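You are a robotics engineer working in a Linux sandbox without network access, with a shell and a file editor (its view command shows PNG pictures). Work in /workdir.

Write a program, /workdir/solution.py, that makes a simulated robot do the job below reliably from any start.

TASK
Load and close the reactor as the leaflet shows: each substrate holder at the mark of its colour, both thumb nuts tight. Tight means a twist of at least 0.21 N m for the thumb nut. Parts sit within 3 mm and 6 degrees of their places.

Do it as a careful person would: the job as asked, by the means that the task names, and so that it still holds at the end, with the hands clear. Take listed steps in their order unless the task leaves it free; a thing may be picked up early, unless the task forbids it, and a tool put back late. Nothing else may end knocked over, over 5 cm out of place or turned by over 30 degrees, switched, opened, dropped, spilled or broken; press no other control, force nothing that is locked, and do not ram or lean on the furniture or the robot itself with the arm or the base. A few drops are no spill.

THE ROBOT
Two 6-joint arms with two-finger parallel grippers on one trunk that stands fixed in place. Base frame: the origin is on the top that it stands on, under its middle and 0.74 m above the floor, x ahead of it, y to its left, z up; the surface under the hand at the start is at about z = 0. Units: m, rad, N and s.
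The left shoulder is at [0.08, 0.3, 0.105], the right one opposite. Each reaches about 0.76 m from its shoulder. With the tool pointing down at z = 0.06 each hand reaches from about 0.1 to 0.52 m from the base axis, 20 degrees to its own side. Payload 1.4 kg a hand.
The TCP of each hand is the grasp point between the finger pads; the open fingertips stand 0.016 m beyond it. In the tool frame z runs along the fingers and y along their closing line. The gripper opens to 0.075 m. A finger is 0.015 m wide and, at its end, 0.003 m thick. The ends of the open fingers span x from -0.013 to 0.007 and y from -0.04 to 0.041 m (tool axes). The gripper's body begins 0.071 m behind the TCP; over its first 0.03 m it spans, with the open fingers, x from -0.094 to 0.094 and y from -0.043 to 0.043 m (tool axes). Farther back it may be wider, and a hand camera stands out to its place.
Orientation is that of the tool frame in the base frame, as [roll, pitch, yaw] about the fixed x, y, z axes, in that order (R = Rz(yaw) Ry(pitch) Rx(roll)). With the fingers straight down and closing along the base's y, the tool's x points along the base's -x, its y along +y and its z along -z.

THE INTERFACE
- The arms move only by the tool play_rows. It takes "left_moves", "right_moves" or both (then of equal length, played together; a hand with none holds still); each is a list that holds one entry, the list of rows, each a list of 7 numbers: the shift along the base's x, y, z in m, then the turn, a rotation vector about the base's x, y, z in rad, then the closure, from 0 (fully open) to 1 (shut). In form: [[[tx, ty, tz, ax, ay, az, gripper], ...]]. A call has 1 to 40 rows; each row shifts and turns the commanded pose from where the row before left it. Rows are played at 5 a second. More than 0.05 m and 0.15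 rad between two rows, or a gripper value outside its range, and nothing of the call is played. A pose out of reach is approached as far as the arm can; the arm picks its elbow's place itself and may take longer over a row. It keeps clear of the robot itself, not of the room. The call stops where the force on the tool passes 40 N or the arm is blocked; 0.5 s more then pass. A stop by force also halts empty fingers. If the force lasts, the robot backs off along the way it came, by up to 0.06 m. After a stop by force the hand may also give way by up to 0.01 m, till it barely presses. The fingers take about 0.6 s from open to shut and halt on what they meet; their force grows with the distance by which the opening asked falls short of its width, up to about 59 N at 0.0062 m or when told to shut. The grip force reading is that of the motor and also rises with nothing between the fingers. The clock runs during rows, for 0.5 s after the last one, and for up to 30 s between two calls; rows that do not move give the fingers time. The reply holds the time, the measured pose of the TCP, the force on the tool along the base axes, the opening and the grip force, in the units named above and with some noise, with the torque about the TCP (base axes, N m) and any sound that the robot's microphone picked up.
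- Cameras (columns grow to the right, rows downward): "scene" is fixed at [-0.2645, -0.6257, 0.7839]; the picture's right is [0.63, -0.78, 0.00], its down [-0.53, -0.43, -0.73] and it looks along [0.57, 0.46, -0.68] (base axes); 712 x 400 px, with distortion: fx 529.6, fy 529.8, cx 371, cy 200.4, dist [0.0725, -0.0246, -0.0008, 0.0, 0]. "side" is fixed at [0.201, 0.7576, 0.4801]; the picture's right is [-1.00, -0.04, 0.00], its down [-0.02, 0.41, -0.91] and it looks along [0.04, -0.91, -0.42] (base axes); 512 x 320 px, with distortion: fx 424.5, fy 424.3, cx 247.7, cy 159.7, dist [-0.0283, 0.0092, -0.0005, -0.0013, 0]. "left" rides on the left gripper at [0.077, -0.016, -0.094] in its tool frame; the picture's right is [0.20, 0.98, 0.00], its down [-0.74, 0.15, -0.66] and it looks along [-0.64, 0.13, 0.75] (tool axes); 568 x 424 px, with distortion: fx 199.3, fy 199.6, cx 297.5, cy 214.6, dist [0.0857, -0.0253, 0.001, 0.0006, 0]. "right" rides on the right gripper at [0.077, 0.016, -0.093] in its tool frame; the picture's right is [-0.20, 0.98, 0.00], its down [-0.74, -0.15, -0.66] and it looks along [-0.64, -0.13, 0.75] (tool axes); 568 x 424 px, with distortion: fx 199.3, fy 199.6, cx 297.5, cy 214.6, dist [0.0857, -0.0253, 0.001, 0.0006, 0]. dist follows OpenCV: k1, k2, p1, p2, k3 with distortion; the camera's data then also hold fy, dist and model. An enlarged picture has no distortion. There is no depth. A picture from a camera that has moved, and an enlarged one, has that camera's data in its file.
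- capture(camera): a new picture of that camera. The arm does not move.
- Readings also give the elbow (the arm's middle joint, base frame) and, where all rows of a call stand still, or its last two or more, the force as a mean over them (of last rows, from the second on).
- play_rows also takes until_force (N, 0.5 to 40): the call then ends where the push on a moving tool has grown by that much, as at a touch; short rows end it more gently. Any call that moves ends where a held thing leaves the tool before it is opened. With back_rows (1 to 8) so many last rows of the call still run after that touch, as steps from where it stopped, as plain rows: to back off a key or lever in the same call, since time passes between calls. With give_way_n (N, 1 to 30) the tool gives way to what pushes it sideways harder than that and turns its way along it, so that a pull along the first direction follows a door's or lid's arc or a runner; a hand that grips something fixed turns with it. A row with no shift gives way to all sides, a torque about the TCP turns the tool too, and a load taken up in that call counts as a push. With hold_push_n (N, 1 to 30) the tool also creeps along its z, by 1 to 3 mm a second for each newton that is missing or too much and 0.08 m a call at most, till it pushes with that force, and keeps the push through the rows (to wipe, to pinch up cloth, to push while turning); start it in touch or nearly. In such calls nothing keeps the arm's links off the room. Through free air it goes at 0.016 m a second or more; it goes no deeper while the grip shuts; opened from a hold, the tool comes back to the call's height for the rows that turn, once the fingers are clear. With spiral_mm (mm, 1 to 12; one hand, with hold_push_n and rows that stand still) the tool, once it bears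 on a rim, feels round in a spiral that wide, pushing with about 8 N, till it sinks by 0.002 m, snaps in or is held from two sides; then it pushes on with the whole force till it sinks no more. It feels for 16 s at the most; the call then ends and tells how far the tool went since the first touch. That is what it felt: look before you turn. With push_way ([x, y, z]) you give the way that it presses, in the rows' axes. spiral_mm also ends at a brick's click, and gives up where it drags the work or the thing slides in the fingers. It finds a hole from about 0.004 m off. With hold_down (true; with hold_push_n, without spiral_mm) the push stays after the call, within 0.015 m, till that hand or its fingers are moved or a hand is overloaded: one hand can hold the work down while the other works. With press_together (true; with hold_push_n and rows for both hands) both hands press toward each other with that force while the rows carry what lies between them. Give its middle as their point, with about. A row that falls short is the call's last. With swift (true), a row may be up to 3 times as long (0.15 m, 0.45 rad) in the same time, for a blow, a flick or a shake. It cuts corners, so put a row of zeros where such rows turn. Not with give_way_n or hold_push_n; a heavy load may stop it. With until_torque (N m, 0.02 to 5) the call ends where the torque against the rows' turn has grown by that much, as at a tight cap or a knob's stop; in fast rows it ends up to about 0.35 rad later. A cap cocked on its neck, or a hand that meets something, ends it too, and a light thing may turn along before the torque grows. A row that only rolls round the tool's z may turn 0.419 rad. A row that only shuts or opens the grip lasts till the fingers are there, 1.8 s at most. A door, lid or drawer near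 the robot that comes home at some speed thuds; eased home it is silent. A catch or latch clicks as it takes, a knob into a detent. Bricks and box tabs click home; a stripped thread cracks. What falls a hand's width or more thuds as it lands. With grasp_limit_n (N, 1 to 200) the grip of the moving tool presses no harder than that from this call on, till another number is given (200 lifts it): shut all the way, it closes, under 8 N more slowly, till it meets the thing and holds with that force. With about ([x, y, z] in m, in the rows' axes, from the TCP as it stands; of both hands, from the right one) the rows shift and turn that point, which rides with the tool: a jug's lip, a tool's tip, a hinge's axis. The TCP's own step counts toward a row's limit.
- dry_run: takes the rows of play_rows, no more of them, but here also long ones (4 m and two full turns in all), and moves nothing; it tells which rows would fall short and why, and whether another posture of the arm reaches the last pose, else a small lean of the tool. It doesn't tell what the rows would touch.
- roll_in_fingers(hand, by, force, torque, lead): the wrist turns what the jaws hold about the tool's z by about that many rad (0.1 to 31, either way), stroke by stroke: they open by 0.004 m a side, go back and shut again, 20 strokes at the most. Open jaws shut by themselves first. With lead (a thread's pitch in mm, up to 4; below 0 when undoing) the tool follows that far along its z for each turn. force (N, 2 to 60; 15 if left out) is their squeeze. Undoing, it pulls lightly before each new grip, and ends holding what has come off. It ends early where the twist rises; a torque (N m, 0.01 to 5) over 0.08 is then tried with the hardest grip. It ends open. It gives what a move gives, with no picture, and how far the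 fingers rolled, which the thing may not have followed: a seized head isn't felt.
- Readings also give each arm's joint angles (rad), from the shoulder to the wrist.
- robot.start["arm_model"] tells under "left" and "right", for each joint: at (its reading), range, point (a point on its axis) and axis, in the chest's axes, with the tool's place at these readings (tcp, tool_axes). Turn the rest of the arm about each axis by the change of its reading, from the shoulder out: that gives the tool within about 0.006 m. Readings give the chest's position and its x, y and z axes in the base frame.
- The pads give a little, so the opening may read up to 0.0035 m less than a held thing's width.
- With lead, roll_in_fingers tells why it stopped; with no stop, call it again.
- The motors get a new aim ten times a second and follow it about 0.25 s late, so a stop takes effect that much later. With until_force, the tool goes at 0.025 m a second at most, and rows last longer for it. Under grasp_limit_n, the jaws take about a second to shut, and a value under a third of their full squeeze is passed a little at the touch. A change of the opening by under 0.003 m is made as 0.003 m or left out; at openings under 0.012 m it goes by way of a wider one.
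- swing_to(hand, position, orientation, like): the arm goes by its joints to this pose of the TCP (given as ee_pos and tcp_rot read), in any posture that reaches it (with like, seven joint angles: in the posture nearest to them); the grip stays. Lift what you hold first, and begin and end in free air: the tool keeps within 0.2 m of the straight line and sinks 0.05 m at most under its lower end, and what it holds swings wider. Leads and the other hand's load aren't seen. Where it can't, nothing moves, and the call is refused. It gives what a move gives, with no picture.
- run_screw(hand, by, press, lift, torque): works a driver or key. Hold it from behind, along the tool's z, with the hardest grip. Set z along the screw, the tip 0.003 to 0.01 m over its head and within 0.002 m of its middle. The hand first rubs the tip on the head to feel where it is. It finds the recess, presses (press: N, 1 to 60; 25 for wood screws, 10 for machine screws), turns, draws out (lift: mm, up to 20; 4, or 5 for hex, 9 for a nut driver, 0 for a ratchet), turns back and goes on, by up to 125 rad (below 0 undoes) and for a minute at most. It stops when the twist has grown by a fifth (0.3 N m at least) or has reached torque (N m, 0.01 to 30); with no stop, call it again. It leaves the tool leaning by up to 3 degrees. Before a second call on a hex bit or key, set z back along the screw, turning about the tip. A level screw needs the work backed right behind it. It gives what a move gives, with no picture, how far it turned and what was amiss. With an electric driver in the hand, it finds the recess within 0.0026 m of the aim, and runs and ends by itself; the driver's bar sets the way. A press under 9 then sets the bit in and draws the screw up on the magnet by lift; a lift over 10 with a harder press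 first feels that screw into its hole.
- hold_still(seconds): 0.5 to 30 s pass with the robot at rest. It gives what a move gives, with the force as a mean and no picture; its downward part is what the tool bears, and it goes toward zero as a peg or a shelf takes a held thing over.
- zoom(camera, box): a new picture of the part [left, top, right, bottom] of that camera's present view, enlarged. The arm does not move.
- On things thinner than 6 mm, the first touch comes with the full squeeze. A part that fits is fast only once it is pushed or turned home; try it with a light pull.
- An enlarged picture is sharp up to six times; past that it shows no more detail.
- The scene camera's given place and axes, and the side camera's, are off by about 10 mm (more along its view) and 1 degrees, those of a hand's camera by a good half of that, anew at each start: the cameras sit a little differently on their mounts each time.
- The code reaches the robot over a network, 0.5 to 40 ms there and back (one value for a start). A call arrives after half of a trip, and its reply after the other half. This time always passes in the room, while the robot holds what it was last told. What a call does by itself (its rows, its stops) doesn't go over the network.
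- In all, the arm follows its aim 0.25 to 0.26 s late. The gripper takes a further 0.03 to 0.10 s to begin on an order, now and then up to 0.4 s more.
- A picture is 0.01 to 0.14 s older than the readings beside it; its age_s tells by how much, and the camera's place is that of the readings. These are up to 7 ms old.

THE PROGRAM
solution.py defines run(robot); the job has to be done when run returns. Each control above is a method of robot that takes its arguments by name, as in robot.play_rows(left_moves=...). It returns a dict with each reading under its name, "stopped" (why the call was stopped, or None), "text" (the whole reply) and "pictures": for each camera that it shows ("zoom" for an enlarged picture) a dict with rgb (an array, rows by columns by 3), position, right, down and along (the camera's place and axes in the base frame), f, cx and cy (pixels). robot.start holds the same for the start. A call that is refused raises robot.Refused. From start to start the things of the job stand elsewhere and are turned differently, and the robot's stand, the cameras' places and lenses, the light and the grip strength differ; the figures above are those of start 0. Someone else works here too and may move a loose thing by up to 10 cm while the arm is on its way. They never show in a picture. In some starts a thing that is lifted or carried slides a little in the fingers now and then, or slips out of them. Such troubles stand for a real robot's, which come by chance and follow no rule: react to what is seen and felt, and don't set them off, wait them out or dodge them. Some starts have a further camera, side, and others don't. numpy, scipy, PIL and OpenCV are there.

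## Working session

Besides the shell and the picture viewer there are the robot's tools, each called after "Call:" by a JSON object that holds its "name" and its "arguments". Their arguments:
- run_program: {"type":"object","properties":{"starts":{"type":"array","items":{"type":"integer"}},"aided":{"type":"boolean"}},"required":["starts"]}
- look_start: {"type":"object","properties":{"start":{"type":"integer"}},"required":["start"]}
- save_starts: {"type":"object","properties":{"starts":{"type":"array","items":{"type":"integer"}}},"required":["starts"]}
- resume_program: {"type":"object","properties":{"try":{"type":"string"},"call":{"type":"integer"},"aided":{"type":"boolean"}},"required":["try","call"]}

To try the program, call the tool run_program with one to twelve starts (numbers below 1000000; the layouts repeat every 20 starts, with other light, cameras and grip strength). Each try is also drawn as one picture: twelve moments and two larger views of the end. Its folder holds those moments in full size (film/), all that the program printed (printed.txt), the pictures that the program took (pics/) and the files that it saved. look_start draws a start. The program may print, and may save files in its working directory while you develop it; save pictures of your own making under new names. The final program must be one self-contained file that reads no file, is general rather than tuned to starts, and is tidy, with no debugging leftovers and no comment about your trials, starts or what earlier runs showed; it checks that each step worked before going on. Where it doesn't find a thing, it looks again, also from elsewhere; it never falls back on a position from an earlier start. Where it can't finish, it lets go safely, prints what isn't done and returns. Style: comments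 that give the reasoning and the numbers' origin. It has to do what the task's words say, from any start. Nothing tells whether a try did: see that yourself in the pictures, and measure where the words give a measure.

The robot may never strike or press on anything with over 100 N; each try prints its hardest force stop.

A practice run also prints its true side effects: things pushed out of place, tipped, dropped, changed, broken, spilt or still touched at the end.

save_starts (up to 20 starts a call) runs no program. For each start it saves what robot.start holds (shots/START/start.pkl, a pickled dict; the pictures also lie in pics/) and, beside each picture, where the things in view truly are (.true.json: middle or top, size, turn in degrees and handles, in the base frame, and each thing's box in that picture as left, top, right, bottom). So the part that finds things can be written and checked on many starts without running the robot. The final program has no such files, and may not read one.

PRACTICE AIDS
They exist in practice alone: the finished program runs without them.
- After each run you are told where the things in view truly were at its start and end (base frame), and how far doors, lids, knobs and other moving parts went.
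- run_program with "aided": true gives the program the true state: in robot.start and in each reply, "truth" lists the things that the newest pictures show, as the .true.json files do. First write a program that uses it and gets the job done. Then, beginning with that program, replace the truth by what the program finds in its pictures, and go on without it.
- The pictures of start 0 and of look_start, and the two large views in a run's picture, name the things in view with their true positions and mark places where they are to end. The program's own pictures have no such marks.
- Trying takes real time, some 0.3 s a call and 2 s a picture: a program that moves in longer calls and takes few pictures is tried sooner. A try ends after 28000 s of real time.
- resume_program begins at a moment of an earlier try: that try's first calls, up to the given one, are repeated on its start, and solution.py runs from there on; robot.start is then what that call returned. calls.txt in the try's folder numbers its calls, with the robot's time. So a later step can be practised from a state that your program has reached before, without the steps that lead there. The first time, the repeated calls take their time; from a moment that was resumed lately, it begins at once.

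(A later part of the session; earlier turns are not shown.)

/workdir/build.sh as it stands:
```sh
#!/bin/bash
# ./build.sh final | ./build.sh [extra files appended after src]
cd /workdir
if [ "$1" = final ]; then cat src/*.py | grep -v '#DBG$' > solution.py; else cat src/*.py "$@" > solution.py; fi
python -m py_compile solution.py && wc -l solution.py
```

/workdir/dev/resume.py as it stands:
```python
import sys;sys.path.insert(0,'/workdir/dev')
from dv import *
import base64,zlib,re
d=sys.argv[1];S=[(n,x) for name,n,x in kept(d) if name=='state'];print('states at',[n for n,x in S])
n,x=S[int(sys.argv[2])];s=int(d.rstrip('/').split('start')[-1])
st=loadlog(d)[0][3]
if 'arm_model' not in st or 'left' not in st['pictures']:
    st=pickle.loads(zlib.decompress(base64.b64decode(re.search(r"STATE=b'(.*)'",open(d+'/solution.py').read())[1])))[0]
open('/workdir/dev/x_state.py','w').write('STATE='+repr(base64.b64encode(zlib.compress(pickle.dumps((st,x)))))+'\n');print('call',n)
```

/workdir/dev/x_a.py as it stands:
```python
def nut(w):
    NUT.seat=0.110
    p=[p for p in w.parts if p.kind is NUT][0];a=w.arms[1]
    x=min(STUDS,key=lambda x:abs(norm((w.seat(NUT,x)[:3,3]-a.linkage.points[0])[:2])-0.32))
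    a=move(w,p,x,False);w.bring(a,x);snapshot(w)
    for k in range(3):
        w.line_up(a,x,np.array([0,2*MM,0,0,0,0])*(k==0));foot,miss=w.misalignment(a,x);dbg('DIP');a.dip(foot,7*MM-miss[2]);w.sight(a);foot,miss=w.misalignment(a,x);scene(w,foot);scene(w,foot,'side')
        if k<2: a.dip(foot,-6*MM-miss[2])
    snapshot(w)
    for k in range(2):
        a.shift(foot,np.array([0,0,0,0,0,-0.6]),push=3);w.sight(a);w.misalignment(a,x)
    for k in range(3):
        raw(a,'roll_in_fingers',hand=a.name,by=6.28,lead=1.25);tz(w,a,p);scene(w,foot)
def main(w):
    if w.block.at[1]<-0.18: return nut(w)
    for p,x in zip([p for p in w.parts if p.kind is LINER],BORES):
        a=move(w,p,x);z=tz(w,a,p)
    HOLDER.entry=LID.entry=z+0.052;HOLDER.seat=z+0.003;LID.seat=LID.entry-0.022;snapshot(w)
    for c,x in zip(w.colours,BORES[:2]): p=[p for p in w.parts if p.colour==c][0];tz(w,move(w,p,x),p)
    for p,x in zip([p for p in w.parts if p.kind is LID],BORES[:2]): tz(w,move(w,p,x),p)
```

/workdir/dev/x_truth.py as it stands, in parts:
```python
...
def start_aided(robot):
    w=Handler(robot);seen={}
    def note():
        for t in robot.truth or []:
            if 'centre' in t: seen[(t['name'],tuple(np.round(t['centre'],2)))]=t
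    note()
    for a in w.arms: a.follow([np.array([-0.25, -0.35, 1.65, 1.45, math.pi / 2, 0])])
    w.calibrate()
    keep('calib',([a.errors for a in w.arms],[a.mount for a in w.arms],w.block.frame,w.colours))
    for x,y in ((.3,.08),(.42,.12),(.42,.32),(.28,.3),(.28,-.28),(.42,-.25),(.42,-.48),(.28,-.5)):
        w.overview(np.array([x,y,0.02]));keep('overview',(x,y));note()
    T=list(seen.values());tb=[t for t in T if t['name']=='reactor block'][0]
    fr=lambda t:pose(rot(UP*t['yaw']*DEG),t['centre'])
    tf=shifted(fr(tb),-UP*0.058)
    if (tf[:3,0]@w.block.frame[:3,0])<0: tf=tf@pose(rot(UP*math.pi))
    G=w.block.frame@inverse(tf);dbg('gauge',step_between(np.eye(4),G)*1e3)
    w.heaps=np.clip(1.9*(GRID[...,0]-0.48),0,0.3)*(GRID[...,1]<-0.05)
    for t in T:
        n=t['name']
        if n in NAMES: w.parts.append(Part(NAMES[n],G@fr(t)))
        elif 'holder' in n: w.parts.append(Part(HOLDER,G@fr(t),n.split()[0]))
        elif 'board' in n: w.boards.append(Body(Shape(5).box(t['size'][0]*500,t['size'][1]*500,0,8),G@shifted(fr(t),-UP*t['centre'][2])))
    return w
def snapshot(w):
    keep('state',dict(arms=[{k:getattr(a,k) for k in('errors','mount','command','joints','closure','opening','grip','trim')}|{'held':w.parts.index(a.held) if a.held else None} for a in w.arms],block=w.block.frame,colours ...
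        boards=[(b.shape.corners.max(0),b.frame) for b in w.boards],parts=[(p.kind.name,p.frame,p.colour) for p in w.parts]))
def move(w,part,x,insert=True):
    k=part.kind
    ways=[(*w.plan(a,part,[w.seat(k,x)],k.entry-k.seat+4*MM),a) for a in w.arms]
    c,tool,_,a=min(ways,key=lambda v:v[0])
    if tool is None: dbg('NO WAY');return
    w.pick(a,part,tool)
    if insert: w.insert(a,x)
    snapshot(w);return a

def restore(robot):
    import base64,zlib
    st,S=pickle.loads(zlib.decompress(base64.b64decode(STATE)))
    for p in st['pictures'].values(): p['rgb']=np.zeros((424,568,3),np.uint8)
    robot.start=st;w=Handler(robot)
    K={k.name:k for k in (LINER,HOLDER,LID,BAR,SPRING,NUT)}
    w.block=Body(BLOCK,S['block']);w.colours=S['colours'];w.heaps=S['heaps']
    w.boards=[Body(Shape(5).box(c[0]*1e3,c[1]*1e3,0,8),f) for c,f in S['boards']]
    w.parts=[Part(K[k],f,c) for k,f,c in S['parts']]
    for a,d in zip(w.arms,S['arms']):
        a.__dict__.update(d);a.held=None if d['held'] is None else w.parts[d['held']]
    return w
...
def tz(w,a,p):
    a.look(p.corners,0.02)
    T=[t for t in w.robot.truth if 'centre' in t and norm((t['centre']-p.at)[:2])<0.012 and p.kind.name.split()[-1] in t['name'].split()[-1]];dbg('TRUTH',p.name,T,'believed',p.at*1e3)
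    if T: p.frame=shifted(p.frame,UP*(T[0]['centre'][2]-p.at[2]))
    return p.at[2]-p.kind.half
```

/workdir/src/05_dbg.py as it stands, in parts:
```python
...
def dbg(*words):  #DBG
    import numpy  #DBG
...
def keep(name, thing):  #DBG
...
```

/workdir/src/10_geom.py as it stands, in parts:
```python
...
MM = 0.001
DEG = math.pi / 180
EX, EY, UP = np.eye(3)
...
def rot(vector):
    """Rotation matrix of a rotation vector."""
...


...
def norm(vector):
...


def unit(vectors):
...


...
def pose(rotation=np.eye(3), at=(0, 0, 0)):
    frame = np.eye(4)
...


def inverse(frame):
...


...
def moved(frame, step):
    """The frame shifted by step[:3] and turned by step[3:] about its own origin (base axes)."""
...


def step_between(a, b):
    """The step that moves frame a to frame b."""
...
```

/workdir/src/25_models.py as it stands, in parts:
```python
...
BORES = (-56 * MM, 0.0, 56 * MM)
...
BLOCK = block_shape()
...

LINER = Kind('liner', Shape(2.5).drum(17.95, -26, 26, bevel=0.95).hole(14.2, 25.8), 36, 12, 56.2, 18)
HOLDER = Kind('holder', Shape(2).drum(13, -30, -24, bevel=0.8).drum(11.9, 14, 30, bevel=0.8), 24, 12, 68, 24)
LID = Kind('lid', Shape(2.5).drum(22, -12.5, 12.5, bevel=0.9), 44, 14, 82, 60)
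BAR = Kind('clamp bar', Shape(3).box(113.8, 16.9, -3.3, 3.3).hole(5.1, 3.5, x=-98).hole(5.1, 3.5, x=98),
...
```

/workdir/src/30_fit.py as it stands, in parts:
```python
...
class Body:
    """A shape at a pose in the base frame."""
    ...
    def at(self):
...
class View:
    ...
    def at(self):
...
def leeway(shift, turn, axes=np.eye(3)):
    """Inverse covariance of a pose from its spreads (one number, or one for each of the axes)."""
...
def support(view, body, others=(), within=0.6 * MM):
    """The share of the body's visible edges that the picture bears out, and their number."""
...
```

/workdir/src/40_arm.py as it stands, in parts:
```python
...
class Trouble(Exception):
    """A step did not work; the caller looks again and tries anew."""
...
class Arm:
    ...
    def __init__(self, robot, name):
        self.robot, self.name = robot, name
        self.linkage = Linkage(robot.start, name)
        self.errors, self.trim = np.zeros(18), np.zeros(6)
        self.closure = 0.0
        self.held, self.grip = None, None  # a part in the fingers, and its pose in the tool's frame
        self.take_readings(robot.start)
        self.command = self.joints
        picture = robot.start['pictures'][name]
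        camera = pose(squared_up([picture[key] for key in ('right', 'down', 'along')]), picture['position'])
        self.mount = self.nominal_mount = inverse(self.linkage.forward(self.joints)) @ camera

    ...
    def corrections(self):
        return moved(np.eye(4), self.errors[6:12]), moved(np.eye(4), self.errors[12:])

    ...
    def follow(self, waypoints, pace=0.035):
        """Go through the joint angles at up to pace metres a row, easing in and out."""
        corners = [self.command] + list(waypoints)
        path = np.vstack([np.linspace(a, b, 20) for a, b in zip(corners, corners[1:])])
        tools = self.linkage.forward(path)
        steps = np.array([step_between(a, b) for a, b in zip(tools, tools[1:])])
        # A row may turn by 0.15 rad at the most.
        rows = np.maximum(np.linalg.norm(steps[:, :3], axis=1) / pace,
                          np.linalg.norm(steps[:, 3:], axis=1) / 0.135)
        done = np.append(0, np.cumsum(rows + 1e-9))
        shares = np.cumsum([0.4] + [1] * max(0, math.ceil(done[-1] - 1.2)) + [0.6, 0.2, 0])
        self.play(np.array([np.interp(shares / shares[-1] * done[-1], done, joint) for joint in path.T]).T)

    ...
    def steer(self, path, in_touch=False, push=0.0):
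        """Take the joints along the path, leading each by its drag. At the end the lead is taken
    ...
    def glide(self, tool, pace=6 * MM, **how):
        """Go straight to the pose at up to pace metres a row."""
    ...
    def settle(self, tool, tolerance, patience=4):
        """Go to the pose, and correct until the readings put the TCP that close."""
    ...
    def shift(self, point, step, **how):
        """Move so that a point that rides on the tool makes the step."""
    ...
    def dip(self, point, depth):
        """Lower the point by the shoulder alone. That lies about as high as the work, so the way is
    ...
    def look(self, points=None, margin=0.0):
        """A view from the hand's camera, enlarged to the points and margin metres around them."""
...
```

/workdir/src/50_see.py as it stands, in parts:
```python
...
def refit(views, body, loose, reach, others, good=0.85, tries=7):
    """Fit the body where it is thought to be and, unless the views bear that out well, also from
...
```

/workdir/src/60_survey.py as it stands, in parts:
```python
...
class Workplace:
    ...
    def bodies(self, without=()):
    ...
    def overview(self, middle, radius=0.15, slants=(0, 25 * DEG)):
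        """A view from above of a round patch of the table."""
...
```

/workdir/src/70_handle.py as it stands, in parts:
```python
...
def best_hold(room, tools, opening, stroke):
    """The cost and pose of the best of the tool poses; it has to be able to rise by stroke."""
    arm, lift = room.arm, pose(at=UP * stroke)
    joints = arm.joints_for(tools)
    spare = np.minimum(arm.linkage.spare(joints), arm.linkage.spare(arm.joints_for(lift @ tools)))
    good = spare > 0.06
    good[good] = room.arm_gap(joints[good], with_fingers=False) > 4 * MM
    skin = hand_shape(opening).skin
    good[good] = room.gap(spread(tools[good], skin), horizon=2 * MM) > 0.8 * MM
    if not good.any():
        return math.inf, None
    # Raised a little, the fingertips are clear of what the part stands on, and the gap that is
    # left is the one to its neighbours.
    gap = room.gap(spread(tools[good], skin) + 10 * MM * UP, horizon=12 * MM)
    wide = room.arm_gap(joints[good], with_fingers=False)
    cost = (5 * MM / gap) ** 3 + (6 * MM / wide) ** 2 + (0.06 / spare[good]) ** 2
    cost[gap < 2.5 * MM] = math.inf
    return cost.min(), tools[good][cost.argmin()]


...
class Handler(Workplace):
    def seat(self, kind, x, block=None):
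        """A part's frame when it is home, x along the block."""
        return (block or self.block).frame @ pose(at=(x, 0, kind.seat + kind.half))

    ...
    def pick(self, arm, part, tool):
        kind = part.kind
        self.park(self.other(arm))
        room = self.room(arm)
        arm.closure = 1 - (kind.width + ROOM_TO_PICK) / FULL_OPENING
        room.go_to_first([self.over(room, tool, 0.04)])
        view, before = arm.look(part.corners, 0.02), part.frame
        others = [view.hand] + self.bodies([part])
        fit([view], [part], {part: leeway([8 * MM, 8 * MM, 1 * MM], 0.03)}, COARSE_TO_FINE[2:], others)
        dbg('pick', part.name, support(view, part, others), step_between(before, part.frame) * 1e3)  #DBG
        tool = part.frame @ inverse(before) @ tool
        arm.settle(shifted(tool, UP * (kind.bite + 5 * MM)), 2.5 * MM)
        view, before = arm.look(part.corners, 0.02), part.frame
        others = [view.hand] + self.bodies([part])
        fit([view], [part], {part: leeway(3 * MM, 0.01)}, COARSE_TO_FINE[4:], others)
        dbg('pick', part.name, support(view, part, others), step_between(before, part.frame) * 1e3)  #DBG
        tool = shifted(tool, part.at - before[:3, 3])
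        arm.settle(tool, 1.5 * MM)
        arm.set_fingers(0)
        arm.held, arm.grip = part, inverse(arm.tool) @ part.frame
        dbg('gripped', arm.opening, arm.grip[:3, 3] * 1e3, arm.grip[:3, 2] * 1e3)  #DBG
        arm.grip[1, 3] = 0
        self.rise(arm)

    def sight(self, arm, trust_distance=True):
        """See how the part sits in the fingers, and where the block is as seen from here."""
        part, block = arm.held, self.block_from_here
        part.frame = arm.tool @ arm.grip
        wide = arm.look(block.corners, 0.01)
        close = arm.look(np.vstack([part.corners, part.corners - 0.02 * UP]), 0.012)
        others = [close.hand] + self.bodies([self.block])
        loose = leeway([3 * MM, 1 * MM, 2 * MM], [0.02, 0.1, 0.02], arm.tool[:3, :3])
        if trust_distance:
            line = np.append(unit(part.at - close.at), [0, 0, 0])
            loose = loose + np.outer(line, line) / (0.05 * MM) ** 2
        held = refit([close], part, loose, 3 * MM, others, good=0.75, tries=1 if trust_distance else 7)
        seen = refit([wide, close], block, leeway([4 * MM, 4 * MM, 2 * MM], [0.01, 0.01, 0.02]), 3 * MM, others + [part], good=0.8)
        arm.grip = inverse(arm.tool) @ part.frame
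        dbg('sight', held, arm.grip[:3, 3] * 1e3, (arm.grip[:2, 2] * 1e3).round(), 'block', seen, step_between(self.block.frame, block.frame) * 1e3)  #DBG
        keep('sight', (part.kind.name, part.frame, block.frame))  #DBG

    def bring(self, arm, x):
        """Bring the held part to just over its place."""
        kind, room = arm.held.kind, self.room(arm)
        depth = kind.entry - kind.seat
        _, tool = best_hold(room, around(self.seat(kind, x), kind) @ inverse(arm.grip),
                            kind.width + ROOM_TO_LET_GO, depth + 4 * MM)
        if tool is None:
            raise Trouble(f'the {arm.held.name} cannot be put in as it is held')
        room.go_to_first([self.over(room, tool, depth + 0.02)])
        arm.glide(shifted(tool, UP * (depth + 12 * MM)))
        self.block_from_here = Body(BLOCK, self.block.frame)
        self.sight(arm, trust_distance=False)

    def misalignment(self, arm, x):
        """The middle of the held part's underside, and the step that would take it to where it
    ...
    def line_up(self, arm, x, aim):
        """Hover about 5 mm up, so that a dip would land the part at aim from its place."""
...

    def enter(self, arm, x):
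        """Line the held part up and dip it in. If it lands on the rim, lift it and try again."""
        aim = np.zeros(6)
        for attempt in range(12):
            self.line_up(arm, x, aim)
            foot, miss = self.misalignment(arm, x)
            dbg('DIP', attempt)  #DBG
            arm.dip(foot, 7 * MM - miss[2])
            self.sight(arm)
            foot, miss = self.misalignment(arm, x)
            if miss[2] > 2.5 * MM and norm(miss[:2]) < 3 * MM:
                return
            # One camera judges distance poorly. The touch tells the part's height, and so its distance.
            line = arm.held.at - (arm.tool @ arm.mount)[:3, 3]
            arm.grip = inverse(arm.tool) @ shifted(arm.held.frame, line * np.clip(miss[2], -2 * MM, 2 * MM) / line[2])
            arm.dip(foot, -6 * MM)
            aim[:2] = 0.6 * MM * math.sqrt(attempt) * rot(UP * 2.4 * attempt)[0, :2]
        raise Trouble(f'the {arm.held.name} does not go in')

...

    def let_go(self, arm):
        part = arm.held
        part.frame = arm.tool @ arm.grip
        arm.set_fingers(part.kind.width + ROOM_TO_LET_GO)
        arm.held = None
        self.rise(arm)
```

View /workdir/pics/m.png

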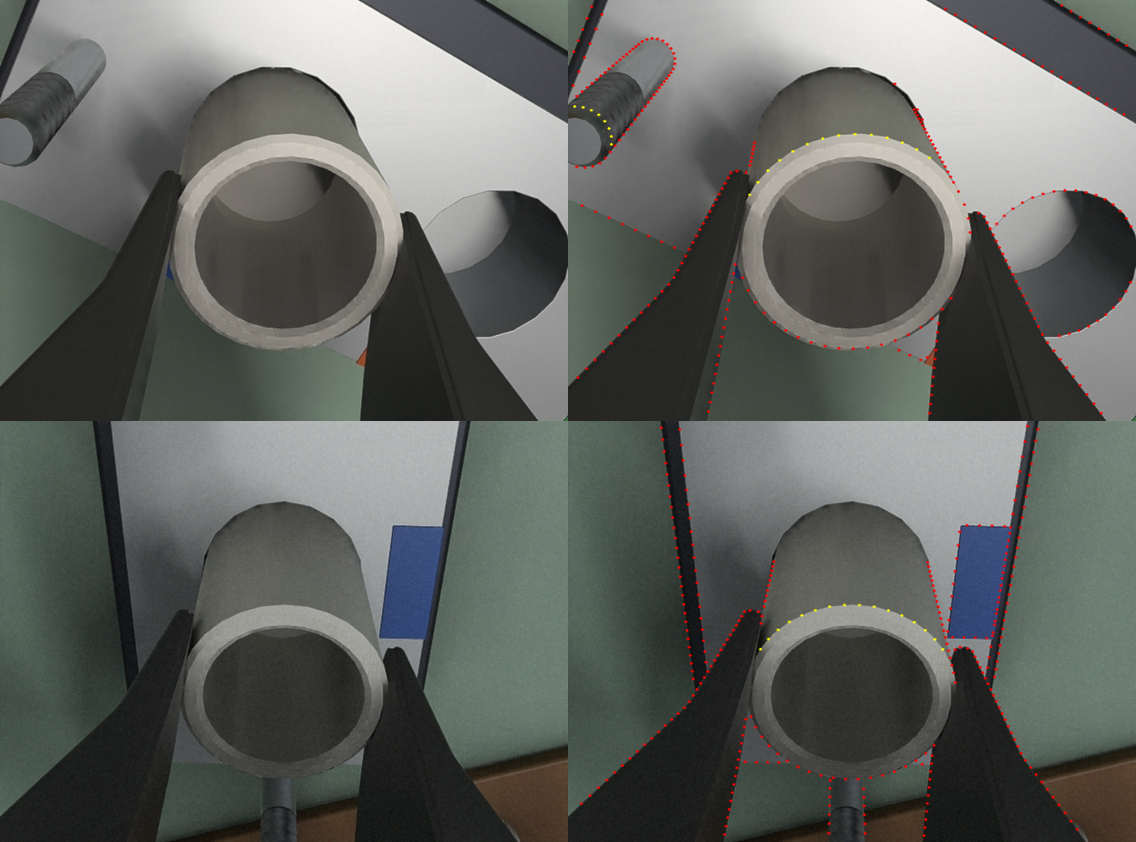

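View /workdir/runs/015_start6/film.png

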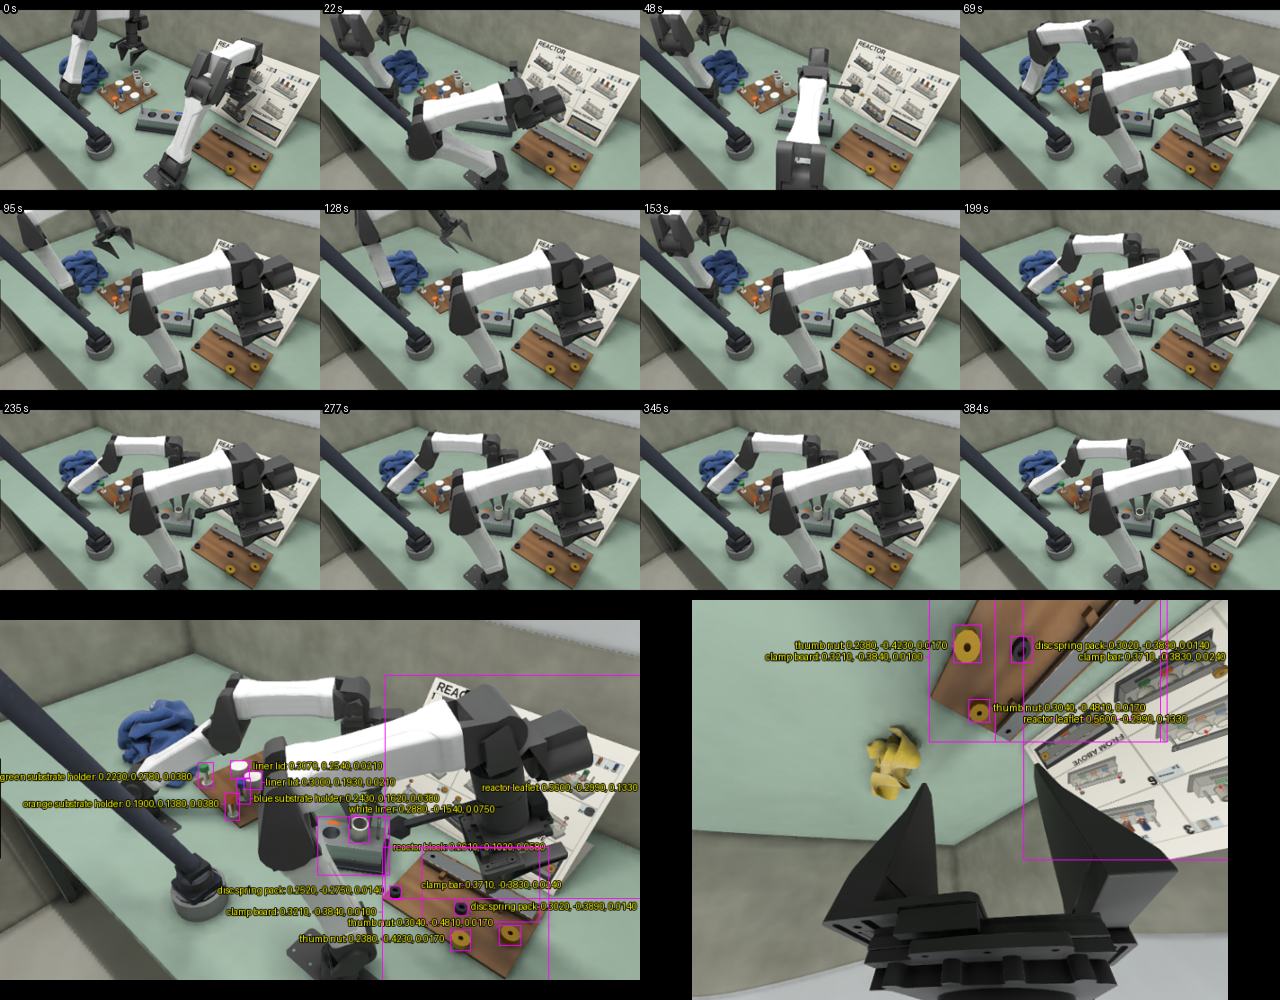

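```bash
cd /workdir
sed -i 's/hole(14.2, 25.8)/hole(14.2, 26)/' src/25_models.py
cat > dev/x_b.py <<'E'
def main(w):
    p=[p for p in w.parts if p.kind is LINER][0];x=BORES[0]
    a=move(w,p,x,False);w.bring(a,x)
    for k in range(5):
        w.line_up(a,x,np.zeros(6));foot,miss=w.misalignment(a,x);dbg('DIP');a.dip(foot,8*MM-miss[2]);w.sight(a);foot,miss=w.misalignment(a,x)
        if miss[2]>0.6*MM: break
        a.dip(foot,-6*MM)
    snapshot(w);fix=np.zeros(3)
    for push in (3,6,9,12,15,18,21,24,27,12,0):
        foot,miss=w.misalignment(a,x)
        fix+=0.5*miss[3:]*(push>3)
        dbg('PUSH',push,fix*1e3)
        a.shift(foot,np.append(-UP*1*MM,miss[3:]+fix*(push>0)),push=push,in_touch=True);dbg('   q',a.joints,a.opening)
        w.sight(a)
    w.misalignment(a,x);w.let_go(a);tz(w,a,p);snapshot(w)
E
python dev/resume.py runs/015_start12 0; ./build.sh dev/x_state.py dev/x_truth.py dev/x_b.py
```

```text
states at [75]
call 75
1404 solution.py
```

Call:
{"name": "resume_program", "arguments": {"try": "015_start12", "call": 75, "aided": true}}

```text
start 12: the program ran to its end; ended at 197 s after 58 calls; force stops 0; side effects: none; picture: runs/016_start12/film.png
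truly, at the start (base frame, m): reactor block middle [0.318, -0.089, 0.058], turned -107.0 degrees; white liner middle [0.383, 0.269, 0.034], turned -88.0 degrees; blue substrate holder middle [0.252, 0.201, 0.038], turned -44.0 degrees; liner lid middle [0.308, 0.266, 0.021], turned -88.0 degrees; white liner middle [0.419, 0.206, 0.034], turned 178.0 degrees; orange substrate holder middle [0.206, 0.141, 0.038], turned -107.0 degrees; liner lid middle [0.311, 0.193, 0.021], turned -88.0 degrees; white liner middle [0.389, 0.123, 0.034], turned -88.0 degrees; green substrate holder middle [0.22, 0.281, 0.038], turned -147.0 degrees; liner lid middle [0.297, 0.12, 0.021], turned 2.0 degrees; clamp bar middle [0.367, -0.429, 0.024], turned -89.0 degrees; disc spring pack middle [0.268, -0.269, 0.006], turned 128.0 degrees; disc spring pack middle [0.244, -0.378, 0.014], turned 9.0 degrees; thumb nut middle [0.321, -0.423, 0.017], turned 6.0 degrees; thumb nut middle [0.191, -0.429, 0.009], turned -66.0 degrees; reactor leaflet middle [0.573, -0.301, 0.133], turned -89.0 degrees
truly, at the end (base frame, m): reactor block middle [0.318, -0.089, 0.058], turned -107.0 degrees; white liner middle [0.334, -0.035, 0.046], turned -117.0 degrees; blue substrate holder middle [0.252, 0.201, 0.038], turned -44.0 degrees; liner lid middle [0.308, 0.266, 0.021], turned -88.0 degrees; white liner middle [0.419, 0.206, 0.034], turned 178.0 degrees; liner lid middle [0.311, 0.193, 0.021], turned -88.0 degrees; white liner middle [0.389, 0.123, 0.034], turned -88.0 degrees; green substrate holder middle [0.22, 0.281, 0.038], turned -147.0 degrees; liner lid middle [0.297, 0.12, 0.021], turned 2.0 degrees; clamp bar middle [0.367, -0.429, 0.024], turned -89.0 degrees; disc spring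 pack middle [0.268, -0.269, 0.006], turned 128.0 degrees; disc spring pack middle [0.244, -0.378, 0.014], turned 9.0 degrees; thumb nut middle [0.321, -0.423, 0.017], turned 6.0 degrees; thumb nut middle [0.191, -0.429, 0.009], turned -66.0 degrees; clamp board middle [0.317, -0.429, 0.01], turned -89.0 degrees; liner board middle [0.311, 0.193, 0.004], turned -88.0 degrees
```

```bash
cd /workdir && sed -n '/DIP/,$p' runs/016_start12/dbg.txt | cut -c1-220 | sed 's/trim \[[^]]*\]//'
```

```text
[19 169s] DIP
[20 171s]   steer 4 left [0.  8.4 1.  0.  0.  0. ] [-0.14  0.19 -3.67]  F [ 0.6 -1.7  1.3] [ 0.03  0.05 -0.02]
[22 171s] sight 0.9199 [-3.58  0.1  32.09] [82.  3.] block 0.9626 [-2.63  0.61 -0.85  1.28  2.94 -2.38]
[22 171s]  miss [-0.17 -0.55  4.33 -2.29 -6.21 -0.  ] [([0.334, -0.035, 0.079], 1)]
[22 171s]  miss [-0.17 -0.55  4.33 -2.29 -6.21 -0.  ] [([0.334, -0.035, 0.079], 1)]
[22 171s] PUSH 3 [0. 0. 0.]
[23 173s]   steer 3 left [ 0.48 -1.24  4.43 -6.39 -1.31  1.5 ] [ 0.11 -0.65 -0.51]  F [ 3.2 -2.4  5. ] [ 0.07  0.02 -0.01]
[23 173s]    q [0.78 0.53 1.23 1.32 1.48 1.84] 0.0349
[25 173s] sight 0.9092 [-3.6   0.09 32.08] [82.  4.] block 0.9591 [-2.86  1.61 -1.48  3.76  2.74 -3.16]
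[25 173s]  miss [-0.21 -0.53  4.32 -0.57 -0.66 -0.  ] [([0.334, -0.035, 0.079], 0)]
[25 173s] PUSH 6 [-0.29 -0.33 -0.  ]
[26 175s]   steer 3 left [ 1.08 -1.88  6.92 -6.36 -1.93  0.1 ] [-0.63 -0.46 -0.89]  F [ 0.7 -1.   6.7] [ 0.05  0.07 -0.01]
[26 175s]    q [0.78 0.53 1.23 1.32 1.48 1.84] 0.0349
[28 175s] sight 0.9116 [-3.59  0.1  32.09] [81.  4.] block 0.9576 [-2.06  2.27 -1.75  5.73  1.27 -1.9 ]
[28 175s]  miss [-0.16 -0.53  4.28  0.56 -1.63 -0.01] [([0.334, -0.035, 0.079], 0)]
[28 175s] PUSH 9 [-0.01 -1.14 -0.01]
[29 177s]   steer 3 left [ 0.3  -4.3   5.09 -4.51  2.35  1.27] [0.15 0.23 0.32]  F [ 0.1 -0.8  6.5] [0.01 0.04 0.  ]
[29 177s]    q [0.78 0.53 1.23 1.32 1.48 1.84] 0.0349
[31 177s] sight 0.9247 [-3.63  0.12 32.06] [84.  2.] block 0.9606 [-2.61  2.18 -2.77  7.5   2.73 -2.94]
[31 177s]  miss [-0.18 -0.67  4.62 -1.77 -1.5  -0.01] [([0.334, -0.035, 0.079], 0)]
[31 177s] PUSH 12 [-0.89 -1.89 -0.01]
[32 179s]   steer 3 left [-1.71 -5.79  3.02 -4.55 -2.56 -1.69] [ 0.49 -0.09  1.75]  F [-0.1 -0.4  9.3] [ 0.02  0.05 -0.03]
[32 179s]    q [0.78 0.53 1.24 1.31 1.48 1.84] 0.0349
[34 179s] sight 0.9314 [-3.86  0.3  31.89] [94. -3.] block 0.9607 [-3.41  2.63 -2.84 10.23  3.76 -3.35]
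[34 179s]  miss [ -0.13  -1.48   7.26 -15.46  -0.82   0.05] [([0.334, -0.035, 0.076], 1)]
[34 179s] PUSH 15 [-8.62 -2.3   0.02]
[35 180s]   steer 3 left [ -3.15   3.58  -5.14   5.33 -10.35  -5.63] [-0.39 -0.21  0.44]  F [ 0.4 -1.2 15.1] [ 0.13 -0.04  0.  ]
[35 180s]    q [0.78 0.5  1.29 1.26 1.48 1.84] 0.0349
[37 180s] sight 0.9263 [-3.89  0.27 31.88] [96. -3.] block 0.964 [-2.52  3.16 -3.72  9.73  5.39 -1.06]
[37 180s]  miss [-0.27 -1.45  7.75  1.53 14.5   0.13] [([0.333, -0.035, 0.076], 1)]
[37 180s] PUSH 18 [-7.86  4.95  0.08]
[38 182s]   steer 3 left [-4.69 -3.32 -6.92 -0.11 -7.25 -4.11] [ 1.79 -0.7   3.64]  F [-2.9  2.2 13.9] [-0.03 -0.04 -0.01]
[38 182s]    q [0.77 0.52 1.28 1.27 1.46 1.83] 0.0349
[40 182s] sight 0.8316 [-4.58  0.76 31.37] [125. -19.] block 0.9505 [-4.61  4.82 -4.79 15.18 11.28 -1.99]
[40 182s]  miss [  0.16  -3.27  11.02 -32.74  -3.99   0.31] [([0.334, -0.035, 0.072], 0)]
[40 182s] PUSH 21 [-24.23   2.95   0.24]
[41 184s]   steer 3 left [ -6.11 -12.72  -8.46  16.1  -10.65  -6.05] [-0.52  1.43  7.7 ]  F [-0.6 -1.3 19.3] [ 0.07 -0.05  0.03]
[41 184s]    q [0.75 0.48 1.38 1.18 1.43 1.82] 0.0349
[43 184s] sight 0.7329 [-3.62  0.41 32.05] [ 84. -11.] block 0.9335 [-3.69  4.69 -5.11 14.98  9.71 -1.89]
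[43 184s]  miss [  0.73  -0.47  19.93  53.56 -12.6   -0.71] [([0.334, -0.034, 0.064], 3)]
[43 184s] PUSH 24 [ 2.55 -3.35 -0.12]
[44 186s]   steer 3 left [ -4.88 -26.16 -20.43  20.86 -17.43  -5.5 ] [ 0.01 -1.43 16.57]  F [ 0.  -0.8 16.1] [-0.12  0.1  -0.05]
[44 186s]    q [0.79 0.54 1.34 1.21 1.5  1.85] 0.0349
[46 186s] sight 0.6263 [-3.33  0.34 32.25] [62. -5.] block 0.9056 [-5.19  6.01 -5.09 24.57 25.2   0.48]
[46 186s]  miss [ 0.56 -1.99 37.89 -1.67  7.84  0.23] [([0.334, -0.035, 0.046], 1)]
[46 186s] PUSH 27 [ 1.72  0.57 -0.  ]
[47 188s]   steer 3 left [-3.12 -1.98 -7.5   4.72 -3.83 -2.01] [ 1.16 -0.25  2.91]  F [-2.1  1.1 22.6] [-0.02 -0.1   0.  ]
[47 188s]    q [0.79 0.55 1.34 1.21 1.5  1.85] 0.0349
[49 188s] sight 0.6246 [-3.34  0.36 32.24] [62. -6.] block 0.9086 [-6.16  6.31 -8.72 23.81 21.1  -1.54]
[49 188s]  miss [ 0.72 -2.31 38.17 -8.58 -6.16  0.03] []
[49 188s] PUSH 12 [-2.57 -2.51  0.02]
[50 190s]   steer 3 left [-2.97 13.34  4.71  7.   -1.87 -1.8 ] [-1.68  3.03 -6.62]  F [ 2.1 -2.7 13.6] [ 0.23  0.11 -0.02]
[50 190s]    q [0.79 0.52 1.37 1.18 1.5  1.85] 0.0349
[52 190s] sight 0.6244 [-3.34  0.15 32.26] [60.  2.] block 0.9145 [-2.97  2.93 -3.81 18.08  4.98 -3.08]
[52 190s]  miss [-0.07 -1.2  37.47 17.31 11.89  0.13] [([0.333, -0.035, 0.046], 1)]
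[52 190s] PUSH 0 [-2.57 -2.51  0.02]
[53 192s]   steer 3 left [ 2.18  9.64 -4.65  4.5   8.96  2.07] [ 0.27  0.57 -3.19]  F [ 0.5 -0.3 -0.6] [ 0.01  0.05 -0.06]
[53 192s]    q [0.79 0.53 1.34 1.2  1.5  1.85] 0.0349
[55 192s] sight 0.614 [-3.36  0.28 32.23] [62. -3.] block 0.9266 [-3.83  1.25 -0.64 12.19 16.69 -1.14]
[55 192s]  miss [ 0.08 -1.33 37.95  4.09  8.22  0.03] [([0.334, -0.035, 0.046], 1)]
[56 194s]   fingers 0.043 0.0428 0.1
[57 197s]   steer 11 left [0.47 0.3  6.5  0.76 3.77 1.91] [-0.58  1.21 -2.1 ]  F [-3.1  2.3 -2.7] [-0.03 -0.02  0.01]
[58 197s] TRUTH liner [{'name': 'white liner', 'centre': [0.334, -0.035, 0.046], 'size': [0.036, 0.036, 0.052], 'yaw': -117.0, 'tilt': 1, 'foot_top_z': [0.02, 0.072]}] believed [327.29 -33.09  44.  ]
```

```bash
cd /workdir
python - <<'E'
p='/workdir/src/40_arm.py';s=open(p).read()
s=s.replace("""        self.closure = 0.0
""","""        self.drift = np.eye(4)  # what the errors leave unexplained at the place where the hand works
        self.closure = 0.0
""",1)
s=s.replace("return moved(np.eye(4), self.errors[6:12]), moved","return self.drift @ moved(np.eye(4), self.errors[6:12]), moved")
s=s.replace("""        shares = np.cumsum([0.4]""","""        self.drift = np.eye(4)
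        shares = np.cumsum([0.4]""")
open(p,'w').write(s)
p='/workdir/src/70_handle.py';s=open(p).read()
old=s[s.index("    def sight(self, arm"):s.index("    def bring(self")]
new='''    def sight(self, arm, trust_distance=True):
        """See where the hand is over the block, and how the part sits in the fingers."""
        part, block = arm.held, Body(BLOCK, self.block.frame)
        part.frame = arm.tool @ arm.grip
        wide = arm.look(block.corners, 0.01)
        close = arm.look(np.vstack([part.corners, part.corners - 0.02 * UP]), 0.012)
        others = [close.hand] + self.bodies([self.block])
        seen = refit([wide, close], block, leeway(4 * MM, 0.015), 5 * MM, others + [part], good=0.8)
        correction = self.block.frame @ inverse(block.frame)
        arm.drift = correction @ arm.drift
        for thing in (close, close.hand, part):
            thing.frame = correction @ thing.frame
        loose = leeway([3 * MM, 0.5 * MM, 2 * MM], [0.01, 0.1, 0.02], arm.tool[:3, :3])
        if trust_distance:
            line = np.append(unit(part.at - close.at), [0, 0, 0])
            loose = loose + np.outer(line, line) / (0.2 * MM) ** 2
        held = refit([close], part, loose, 3 * MM, others + [self.block], good=0.75, tries=1 if trust_distance else 7)
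        arm.grip = inverse(arm.tool) @ part.frame
        dbg('sight', held, arm.grip[:3, 3] * 1e3, (arm.grip[:2, 2] * 1e3).round(), 'block', seen, step_between(self.block.frame, arm.drift @ self.block.frame) * 1e3)  #DBG
        keep('sight', (part.kind.name, inverse(correction) @ part.frame, block.frame))  #DBG

'''
s=s.replace(old,new)
s=s.replace("        self.block_from_here = Body(BLOCK, self.block.frame)\n","").replace("self.block_from_here","self.block")
old=s[s.index("    def enter(self, arm"):s.index("    def let_go(self")]
new='''    def press_home(self, arm, x):
        """Lower the part; wherever it sticks, push harder. Tells whether it went in at all."""
        kind, push, before = arm.held.kind, 0, 1.0
        for _ in range(25):
            self.sight(arm)
            foot, miss = self.misalignment(arm, x)
            depth, left = miss[2], kind.entry - kind.seat - miss[2]
            if depth < 1.5 * MM and (push >= 10 or norm(miss[:2]) > 1.6 * MM):
                return False
            if depth - before < 2 * MM:
                if push >= (10 if left < 2 * MM else 30):
                    break
                push += 5
            dbg('PUSH', push)  #DBG
            miss[:2] *= depth < 5 * MM
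            miss[2] = -np.clip(left, 1 * MM, 4 * MM)
            arm.shift(foot, miss, push=push, in_touch=True)
            before = depth
        arm.steer([arm.joints], in_touch=True)
        self.sight(arm)
        self.misalignment(arm, x)
        return True

    def insert(self, arm, x):
        """Line the held part up and dip it in. If it lands on the rim, lift it and try again."""
        self.bring(arm, x)
        aim = np.zeros(6)
        for attempt in range(6):
            self.line_up(arm, x, aim)
            foot, miss = self.misalignment(arm, x)
            above = arm.tool
            dbg('DIP', attempt)  #DBG
            arm.dip(foot, 7 * MM - miss[2])
            if self.press_home(arm, x):
                return self.let_go(arm)
            arm.glide(above, in_touch=True)
            self.sight(arm)
            aim[:2] = 0.6 * MM * math.sqrt(attempt) * rot(UP * 2.4 * attempt)[0, :2]
        raise Trouble(f'the {arm.held.name} does not go in')

'''
s=s.replace(old,new)
s=s.replace("""        tool = part.frame @ inverse(before) @ tool
        arm.settle(shifted""","""        if support(view, part, others)[0] < 0.45:
            raise Trouble('moved')
        tool = part.frame @ inverse(before) @ tool
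        arm.settle(shifted""")
s=s.replace("    cost[gap < 2.5 * MM]","    cost += (np.maximum(1.15 - joints[good, 2], 0) / 0.15) ** 2  # a stretched arm is clumsy and feels forces poorly\n    cost[gap < 2.5 * MM]")
open(p,'w').write(s)
p='/workdir/src/25_models.py';s=open(p).read()
s=s.replace("36, 12, 56.2, 18)","36, 12, 56.2, 20)").replace("24, 12, 68, 24)","24, 10, 72, 24)").replace("44, 14, 82, 60)","44, 14, 72, 60)");open(p,'w').write(s)
p='/workdir/dev/x_truth.py';s=open(p).read()
s=s.replace("""    w.pick(a,part,tool)
""","""    try: w.pick(a,part,tool)
    except Trouble as e:
        if str(e)!='moved': raise
        w.overview(part.at*[1,1,0]);T=[t for t in w.robot.truth if 'centre' in t and k.name.split()[-1]==t['name'].split()[-1] and all(norm(t['centre']-o.at)>0.02 for o in w.parts if o is not part)];dbg('MOVED',T)
        part.frame=w.G@pose(rot(UP*T[0]['yaw']*DEG),T[0]['centre']);return move(w,part,x,insert)
""").replace("G=w.block.frame@inverse(tf);","w.G=G=w.block.frame@inverse(tf);").replace("block=w.block.frame,colours","G=w.G,block=w.block.frame,colours").replace("w.colours=S['colours'];","w.colours=S['colours'];w.G=S.get('G');").replace("'grip','trim'","'grip','trim','drift'")
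open(p,'w').write(s)
p='/workdir/dev/x_a.py';s=open(p).read()
s=s[:s.index("def main")]+'''def main(w):
    if w.block.at[1]<-0.18: return nut(w)
    of=lambda k:[p for p in w.parts if p.kind is k]
    for p,x in zip(of(LINER),BORES): tz(w,move(w,p,x),p)
    for c,x in zip(w.colours,BORES): p=[p for p in w.parts if p.colour==c][0];HOLDER.seat=min(tz(w,move(w,p,x),p),0.03)
    LID.entry=HOLDER.seat+0.06
    snapshot(w)
'''
open(p,'w').write(s)
E
./build.sh dev/x_truth.py dev/x_a.py; ls pics | head -30
```

```text
1411 solution.py
lay.png
m.png
m0.png
m1.png
```

Call:
{"name": "run_program", "arguments": {"starts": [0,12,6], "aided": true}}

```text
start 0: the program ran to its end; ended at 175 s after 113 calls; force stops 0; side effects: reactor nut0 is still touched; picture: runs/017_start0/film.png
truly, at the start (base frame, m): reactor block middle [0.291, -0.193, 0.058], turned 179.0 degrees; white liner middle [0.416, 0.227, 0.034], turned 11.0 degrees; blue substrate holder middle [0.24, 0.14, 0.038], turned -96.0 degrees; liner lid middle [0.298, 0.206, 0.021], turned -179.0 degrees; white liner middle [0.389, 0.124, 0.034], turned -96.0 degrees; orange substrate holder middle [0.232, 0.068, 0.038], turned -96.0 degrees; liner lid middle [0.315, 0.132, 0.021], turned -96.0 degrees; white liner middle [0.381, 0.051, 0.034], turned -96.0 degrees; green substrate holder middle [0.248, 0.213, 0.038], turned -96.0 degrees; liner lid middle [0.306, 0.06, 0.021], turned -96.0 degrees; clamp bar middle [0.353, -0.397, 0.024], turned -82.0 degrees; disc spring pack middle [0.218, -0.315, 0.014], turned -123.0 degrees; disc spring pack middle [0.3, -0.407, 0.014], turned -101.0 degrees; thumb nut middle [0.232, -0.491, 0.017], turned -163.0 degrees; thumb nut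 middle [0.3, -0.505, 0.017], turned -16.0 degrees; clamp board middle [0.304, -0.404, 0.01], turned -82.0 degrees
truly, at the end (base frame, m): reactor block middle [0.291, -0.193, 0.058], turned 179.0 degrees; white liner middle [0.416, 0.227, 0.034], turned 11.0 degrees; blue substrate holder middle [0.24, 0.14, 0.038], turned -96.0 degrees; liner lid middle [0.298, 0.206, 0.021], turned -179.0 degrees; white liner middle [0.389, 0.124, 0.034], turned -96.0 degrees; orange substrate holder middle [0.232, 0.068, 0.038], turned -96.0 degrees; liner lid middle [0.315, 0.132, 0.021], turned -96.0 degrees; white liner middle [0.381, 0.051, 0.034], turned -96.0 degrees; green substrate holder middle [0.248, 0.213, 0.038], turned -96.0 degrees; liner lid middle [0.306, 0.06, 0.021], turned -96.0 degrees; clamp bar middle [0.353, -0.397, 0.024], turned -82.0 degrees; disc spring pack middle [0.218, -0.315, 0.014], turned -123.0 degrees; disc spring pack middle [0.3, -0.407, 0.014], turned -101.0 degrees; thumb nut middle [0.389, -0.195, 0.123], turned 66.0 degrees; thumb nut middle [0.3, -0.505, 0.017], turned -16.0 degrees; blue t-shirt middle [0.237, 0.423, 0.044], its own corners (two of the hem, then the upper outer ends) [[0.143, 0.414, 0.003], [0.247, 0.441, 0.002], [0.156, 0.294, 0.012], [0.168, 0.482, 0.001]], the middle of its top edge [0.347, 0.39, 0.005], 12% lying open
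EXC Trouble('the right arm cannot reach there')

start 12: the program ran to its end; ended at 149 s after 83 calls; force stops 0; side effects: none; picture: runs/017_start12/film.png
truly, at the start (base frame, m): reactor block middle [0.318, -0.089, 0.058], turned -107.0 degrees; white liner middle [0.383, 0.269, 0.034], turned -88.0 degrees; blue substrate holder middle [0.252, 0.201, 0.038], turned -44.0 degrees; liner lid middle [0.308, 0.266, 0.021], turned -88.0 degrees; white liner middle [0.419, 0.206, 0.034], turned 178.0 degrees; orange substrate holder middle [0.206, 0.141, 0.038], turned -107.0 degrees; liner lid middle [0.311, 0.193, 0.021], turned -88.0 degrees; white liner middle [0.389, 0.123, 0.034], turned -88.0 degrees; green substrate holder middle [0.22, 0.281, 0.038], turned -147.0 degrees; liner lid middle [0.297, 0.12, 0.021], turned 2.0 degrees; clamp bar middle [0.367, -0.429, 0.024], turned -89.0 degrees; disc spring pack middle [0.268, -0.269, 0.006], turned 128.0 degrees; disc spring pack middle [0.244, -0.378, 0.014], turned 9.0 degrees; thumb nut middle [0.321, -0.423, 0.017], turned 6.0 degrees; thumb nut middle [0.191, -0.429, 0.009], turned -66.0 degrees; reactor leaflet middle [0.573, -0.301, 0.133], turned -89.0 degrees
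truly, at the end (base frame, m): reactor block middle [0.318, -0.089, 0.058], turned -107.0 degrees; white liner middle [0.385, 0.268, 0.034], turned -91.0 degrees; blue substrate holder middle [0.252, 0.201, 0.038], turned -44.0 degrees; liner lid middle [0.308, 0.266, 0.021], turned -88.0 degrees; white liner middle [0.419, 0.206, 0.034], turned 178.0 degrees; liner lid middle [0.311, 0.193, 0.021], turned -88.0 degrees; white liner middle [0.389, 0.123, 0.034], turned -88.0 degrees; green substrate holder middle [0.22, 0.281, 0.038], turned -147.0 degrees; liner lid middle [0.297, 0.12, 0.021], turned 2.0 degrees; clamp bar middle [0.367, -0.429, 0.024], turned -89.0 degrees; disc spring pack middle [0.268, -0.269, 0.006], turned 128.0 degrees; disc spring pack middle [0.244, -0.378, 0.014], turned 9.0 degrees; thumb nut middle [0.321, -0.423, 0.017], turned 6.0 degrees; thumb nut middle [0.191, -0.429, 0.009], turned -66.0 degrees; liner board middle [0.311, 0.193, 0.004], turned -88.0 degrees; blue t-shirt middle [0.237, 0.473, 0.044], its own corners (two of the hem, then the upper outer ends) [[0.143, 0.464, 0.003], [0.247, 0.491, 0.002], [0.156, 0.344, 0.012], [0.168, 0.532, 0.001]], the middle of its top edge [0.347, 0.44, 0.005], 12% lying open
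EXC Halted('the left arm stopped: stopped in row 8 (left hand): the held thing left the tool; the commanded pose is now the measured one')

start 6: the program ran to its end; ended at 379 s after 280 calls; force stops 0; side effects: reactor holder1 is still touched; picture: runs/017_start6/film.png
truly, at the start (base frame, m): reactor block middle [0.26, -0.101, 0.058], turned 121.0 degrees; white liner middle [0.406, 0.231, 0.034], turned -98.0 degrees; blue substrate holder middle [0.243, 0.162, 0.038], turned -104.0 degrees; liner lid middle [0.307, 0.254, 0.021], turned -180.0 degrees; white liner middle [0.374, 0.183, 0.034], turned -98.0 degrees; orange substrate holder middle [0.19, 0.138, 0.038], turned -147.0 degrees; liner lid middle [0.3, 0.193, 0.021], turned -98.0 degrees; white liner middle [0.364, 0.111, 0.034], turned -98.0 degrees; green substrate holder middle [0.223, 0.278, 0.038], turned -137.0 degrees; liner lid middle [0.29, 0.121, 0.021], turned -98.0 degrees; clamp bar middle [0.371, -0.383, 0.024], turned -89.0 degrees; disc spring pack middle [0.252, -0.275, 0.014], turned -36.0 degrees; disc spring pack middle [0.302, -0.389, 0.014], turned -88.0 degrees; thumb nut middle [0.238, -0.423, 0.017], turned 136.0 degrees; thumb nut middle [0.304, -0.481, 0.017], turned 16.0 degrees; reactor leaflet middle [0.56, -0.299, 0.133], turned -93.0 degrees
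truly, at the end (base frame, m): reactor block middle [0.26, -0.101, 0.058], turned 121.0 degrees; white liner middle [0.289, -0.149, 0.046], turned -170.0 degrees; blue substrate holder middle [0.29, -0.149, 0.054], turned -141.0 degrees; liner lid middle [0.307, 0.254, 0.021], turned -180.0 degrees; white liner middle [0.26, -0.101, 0.046], turned 61.0 degrees; orange substrate holder middle [0.189, 0.139, 0.066], turned -146.0 degrees; liner lid middle [0.3, 0.193, 0.021], turned -98.0 degrees; white liner middle [0.231, -0.053, 0.046], turned -169.0 degrees; green substrate holder middle [0.223, 0.278, 0.038], turned -137.0 degrees; clamp bar middle [0.371, -0.383, 0.024], turned -89.0 degrees; disc spring pack middle [0.252, -0.275, 0.014], turned -36.0 degrees; disc spring pack middle [0.302, -0.389, 0.014], turned -88.0 degrees; thumb nut middle [0.238, -0.423, 0.017], turned 136.0 degrees; thumb nut middle [0.304, -0.481, 0.017], turned 16.0 degrees; liner board middle [0.3, 0.193, 0.004], turned -98.0 degrees; clamp board middle [0.321, -0.384, 0.01], turned -89.0 degrees
EXC Trouble('the orange holder cannot be put in as it is held')
```

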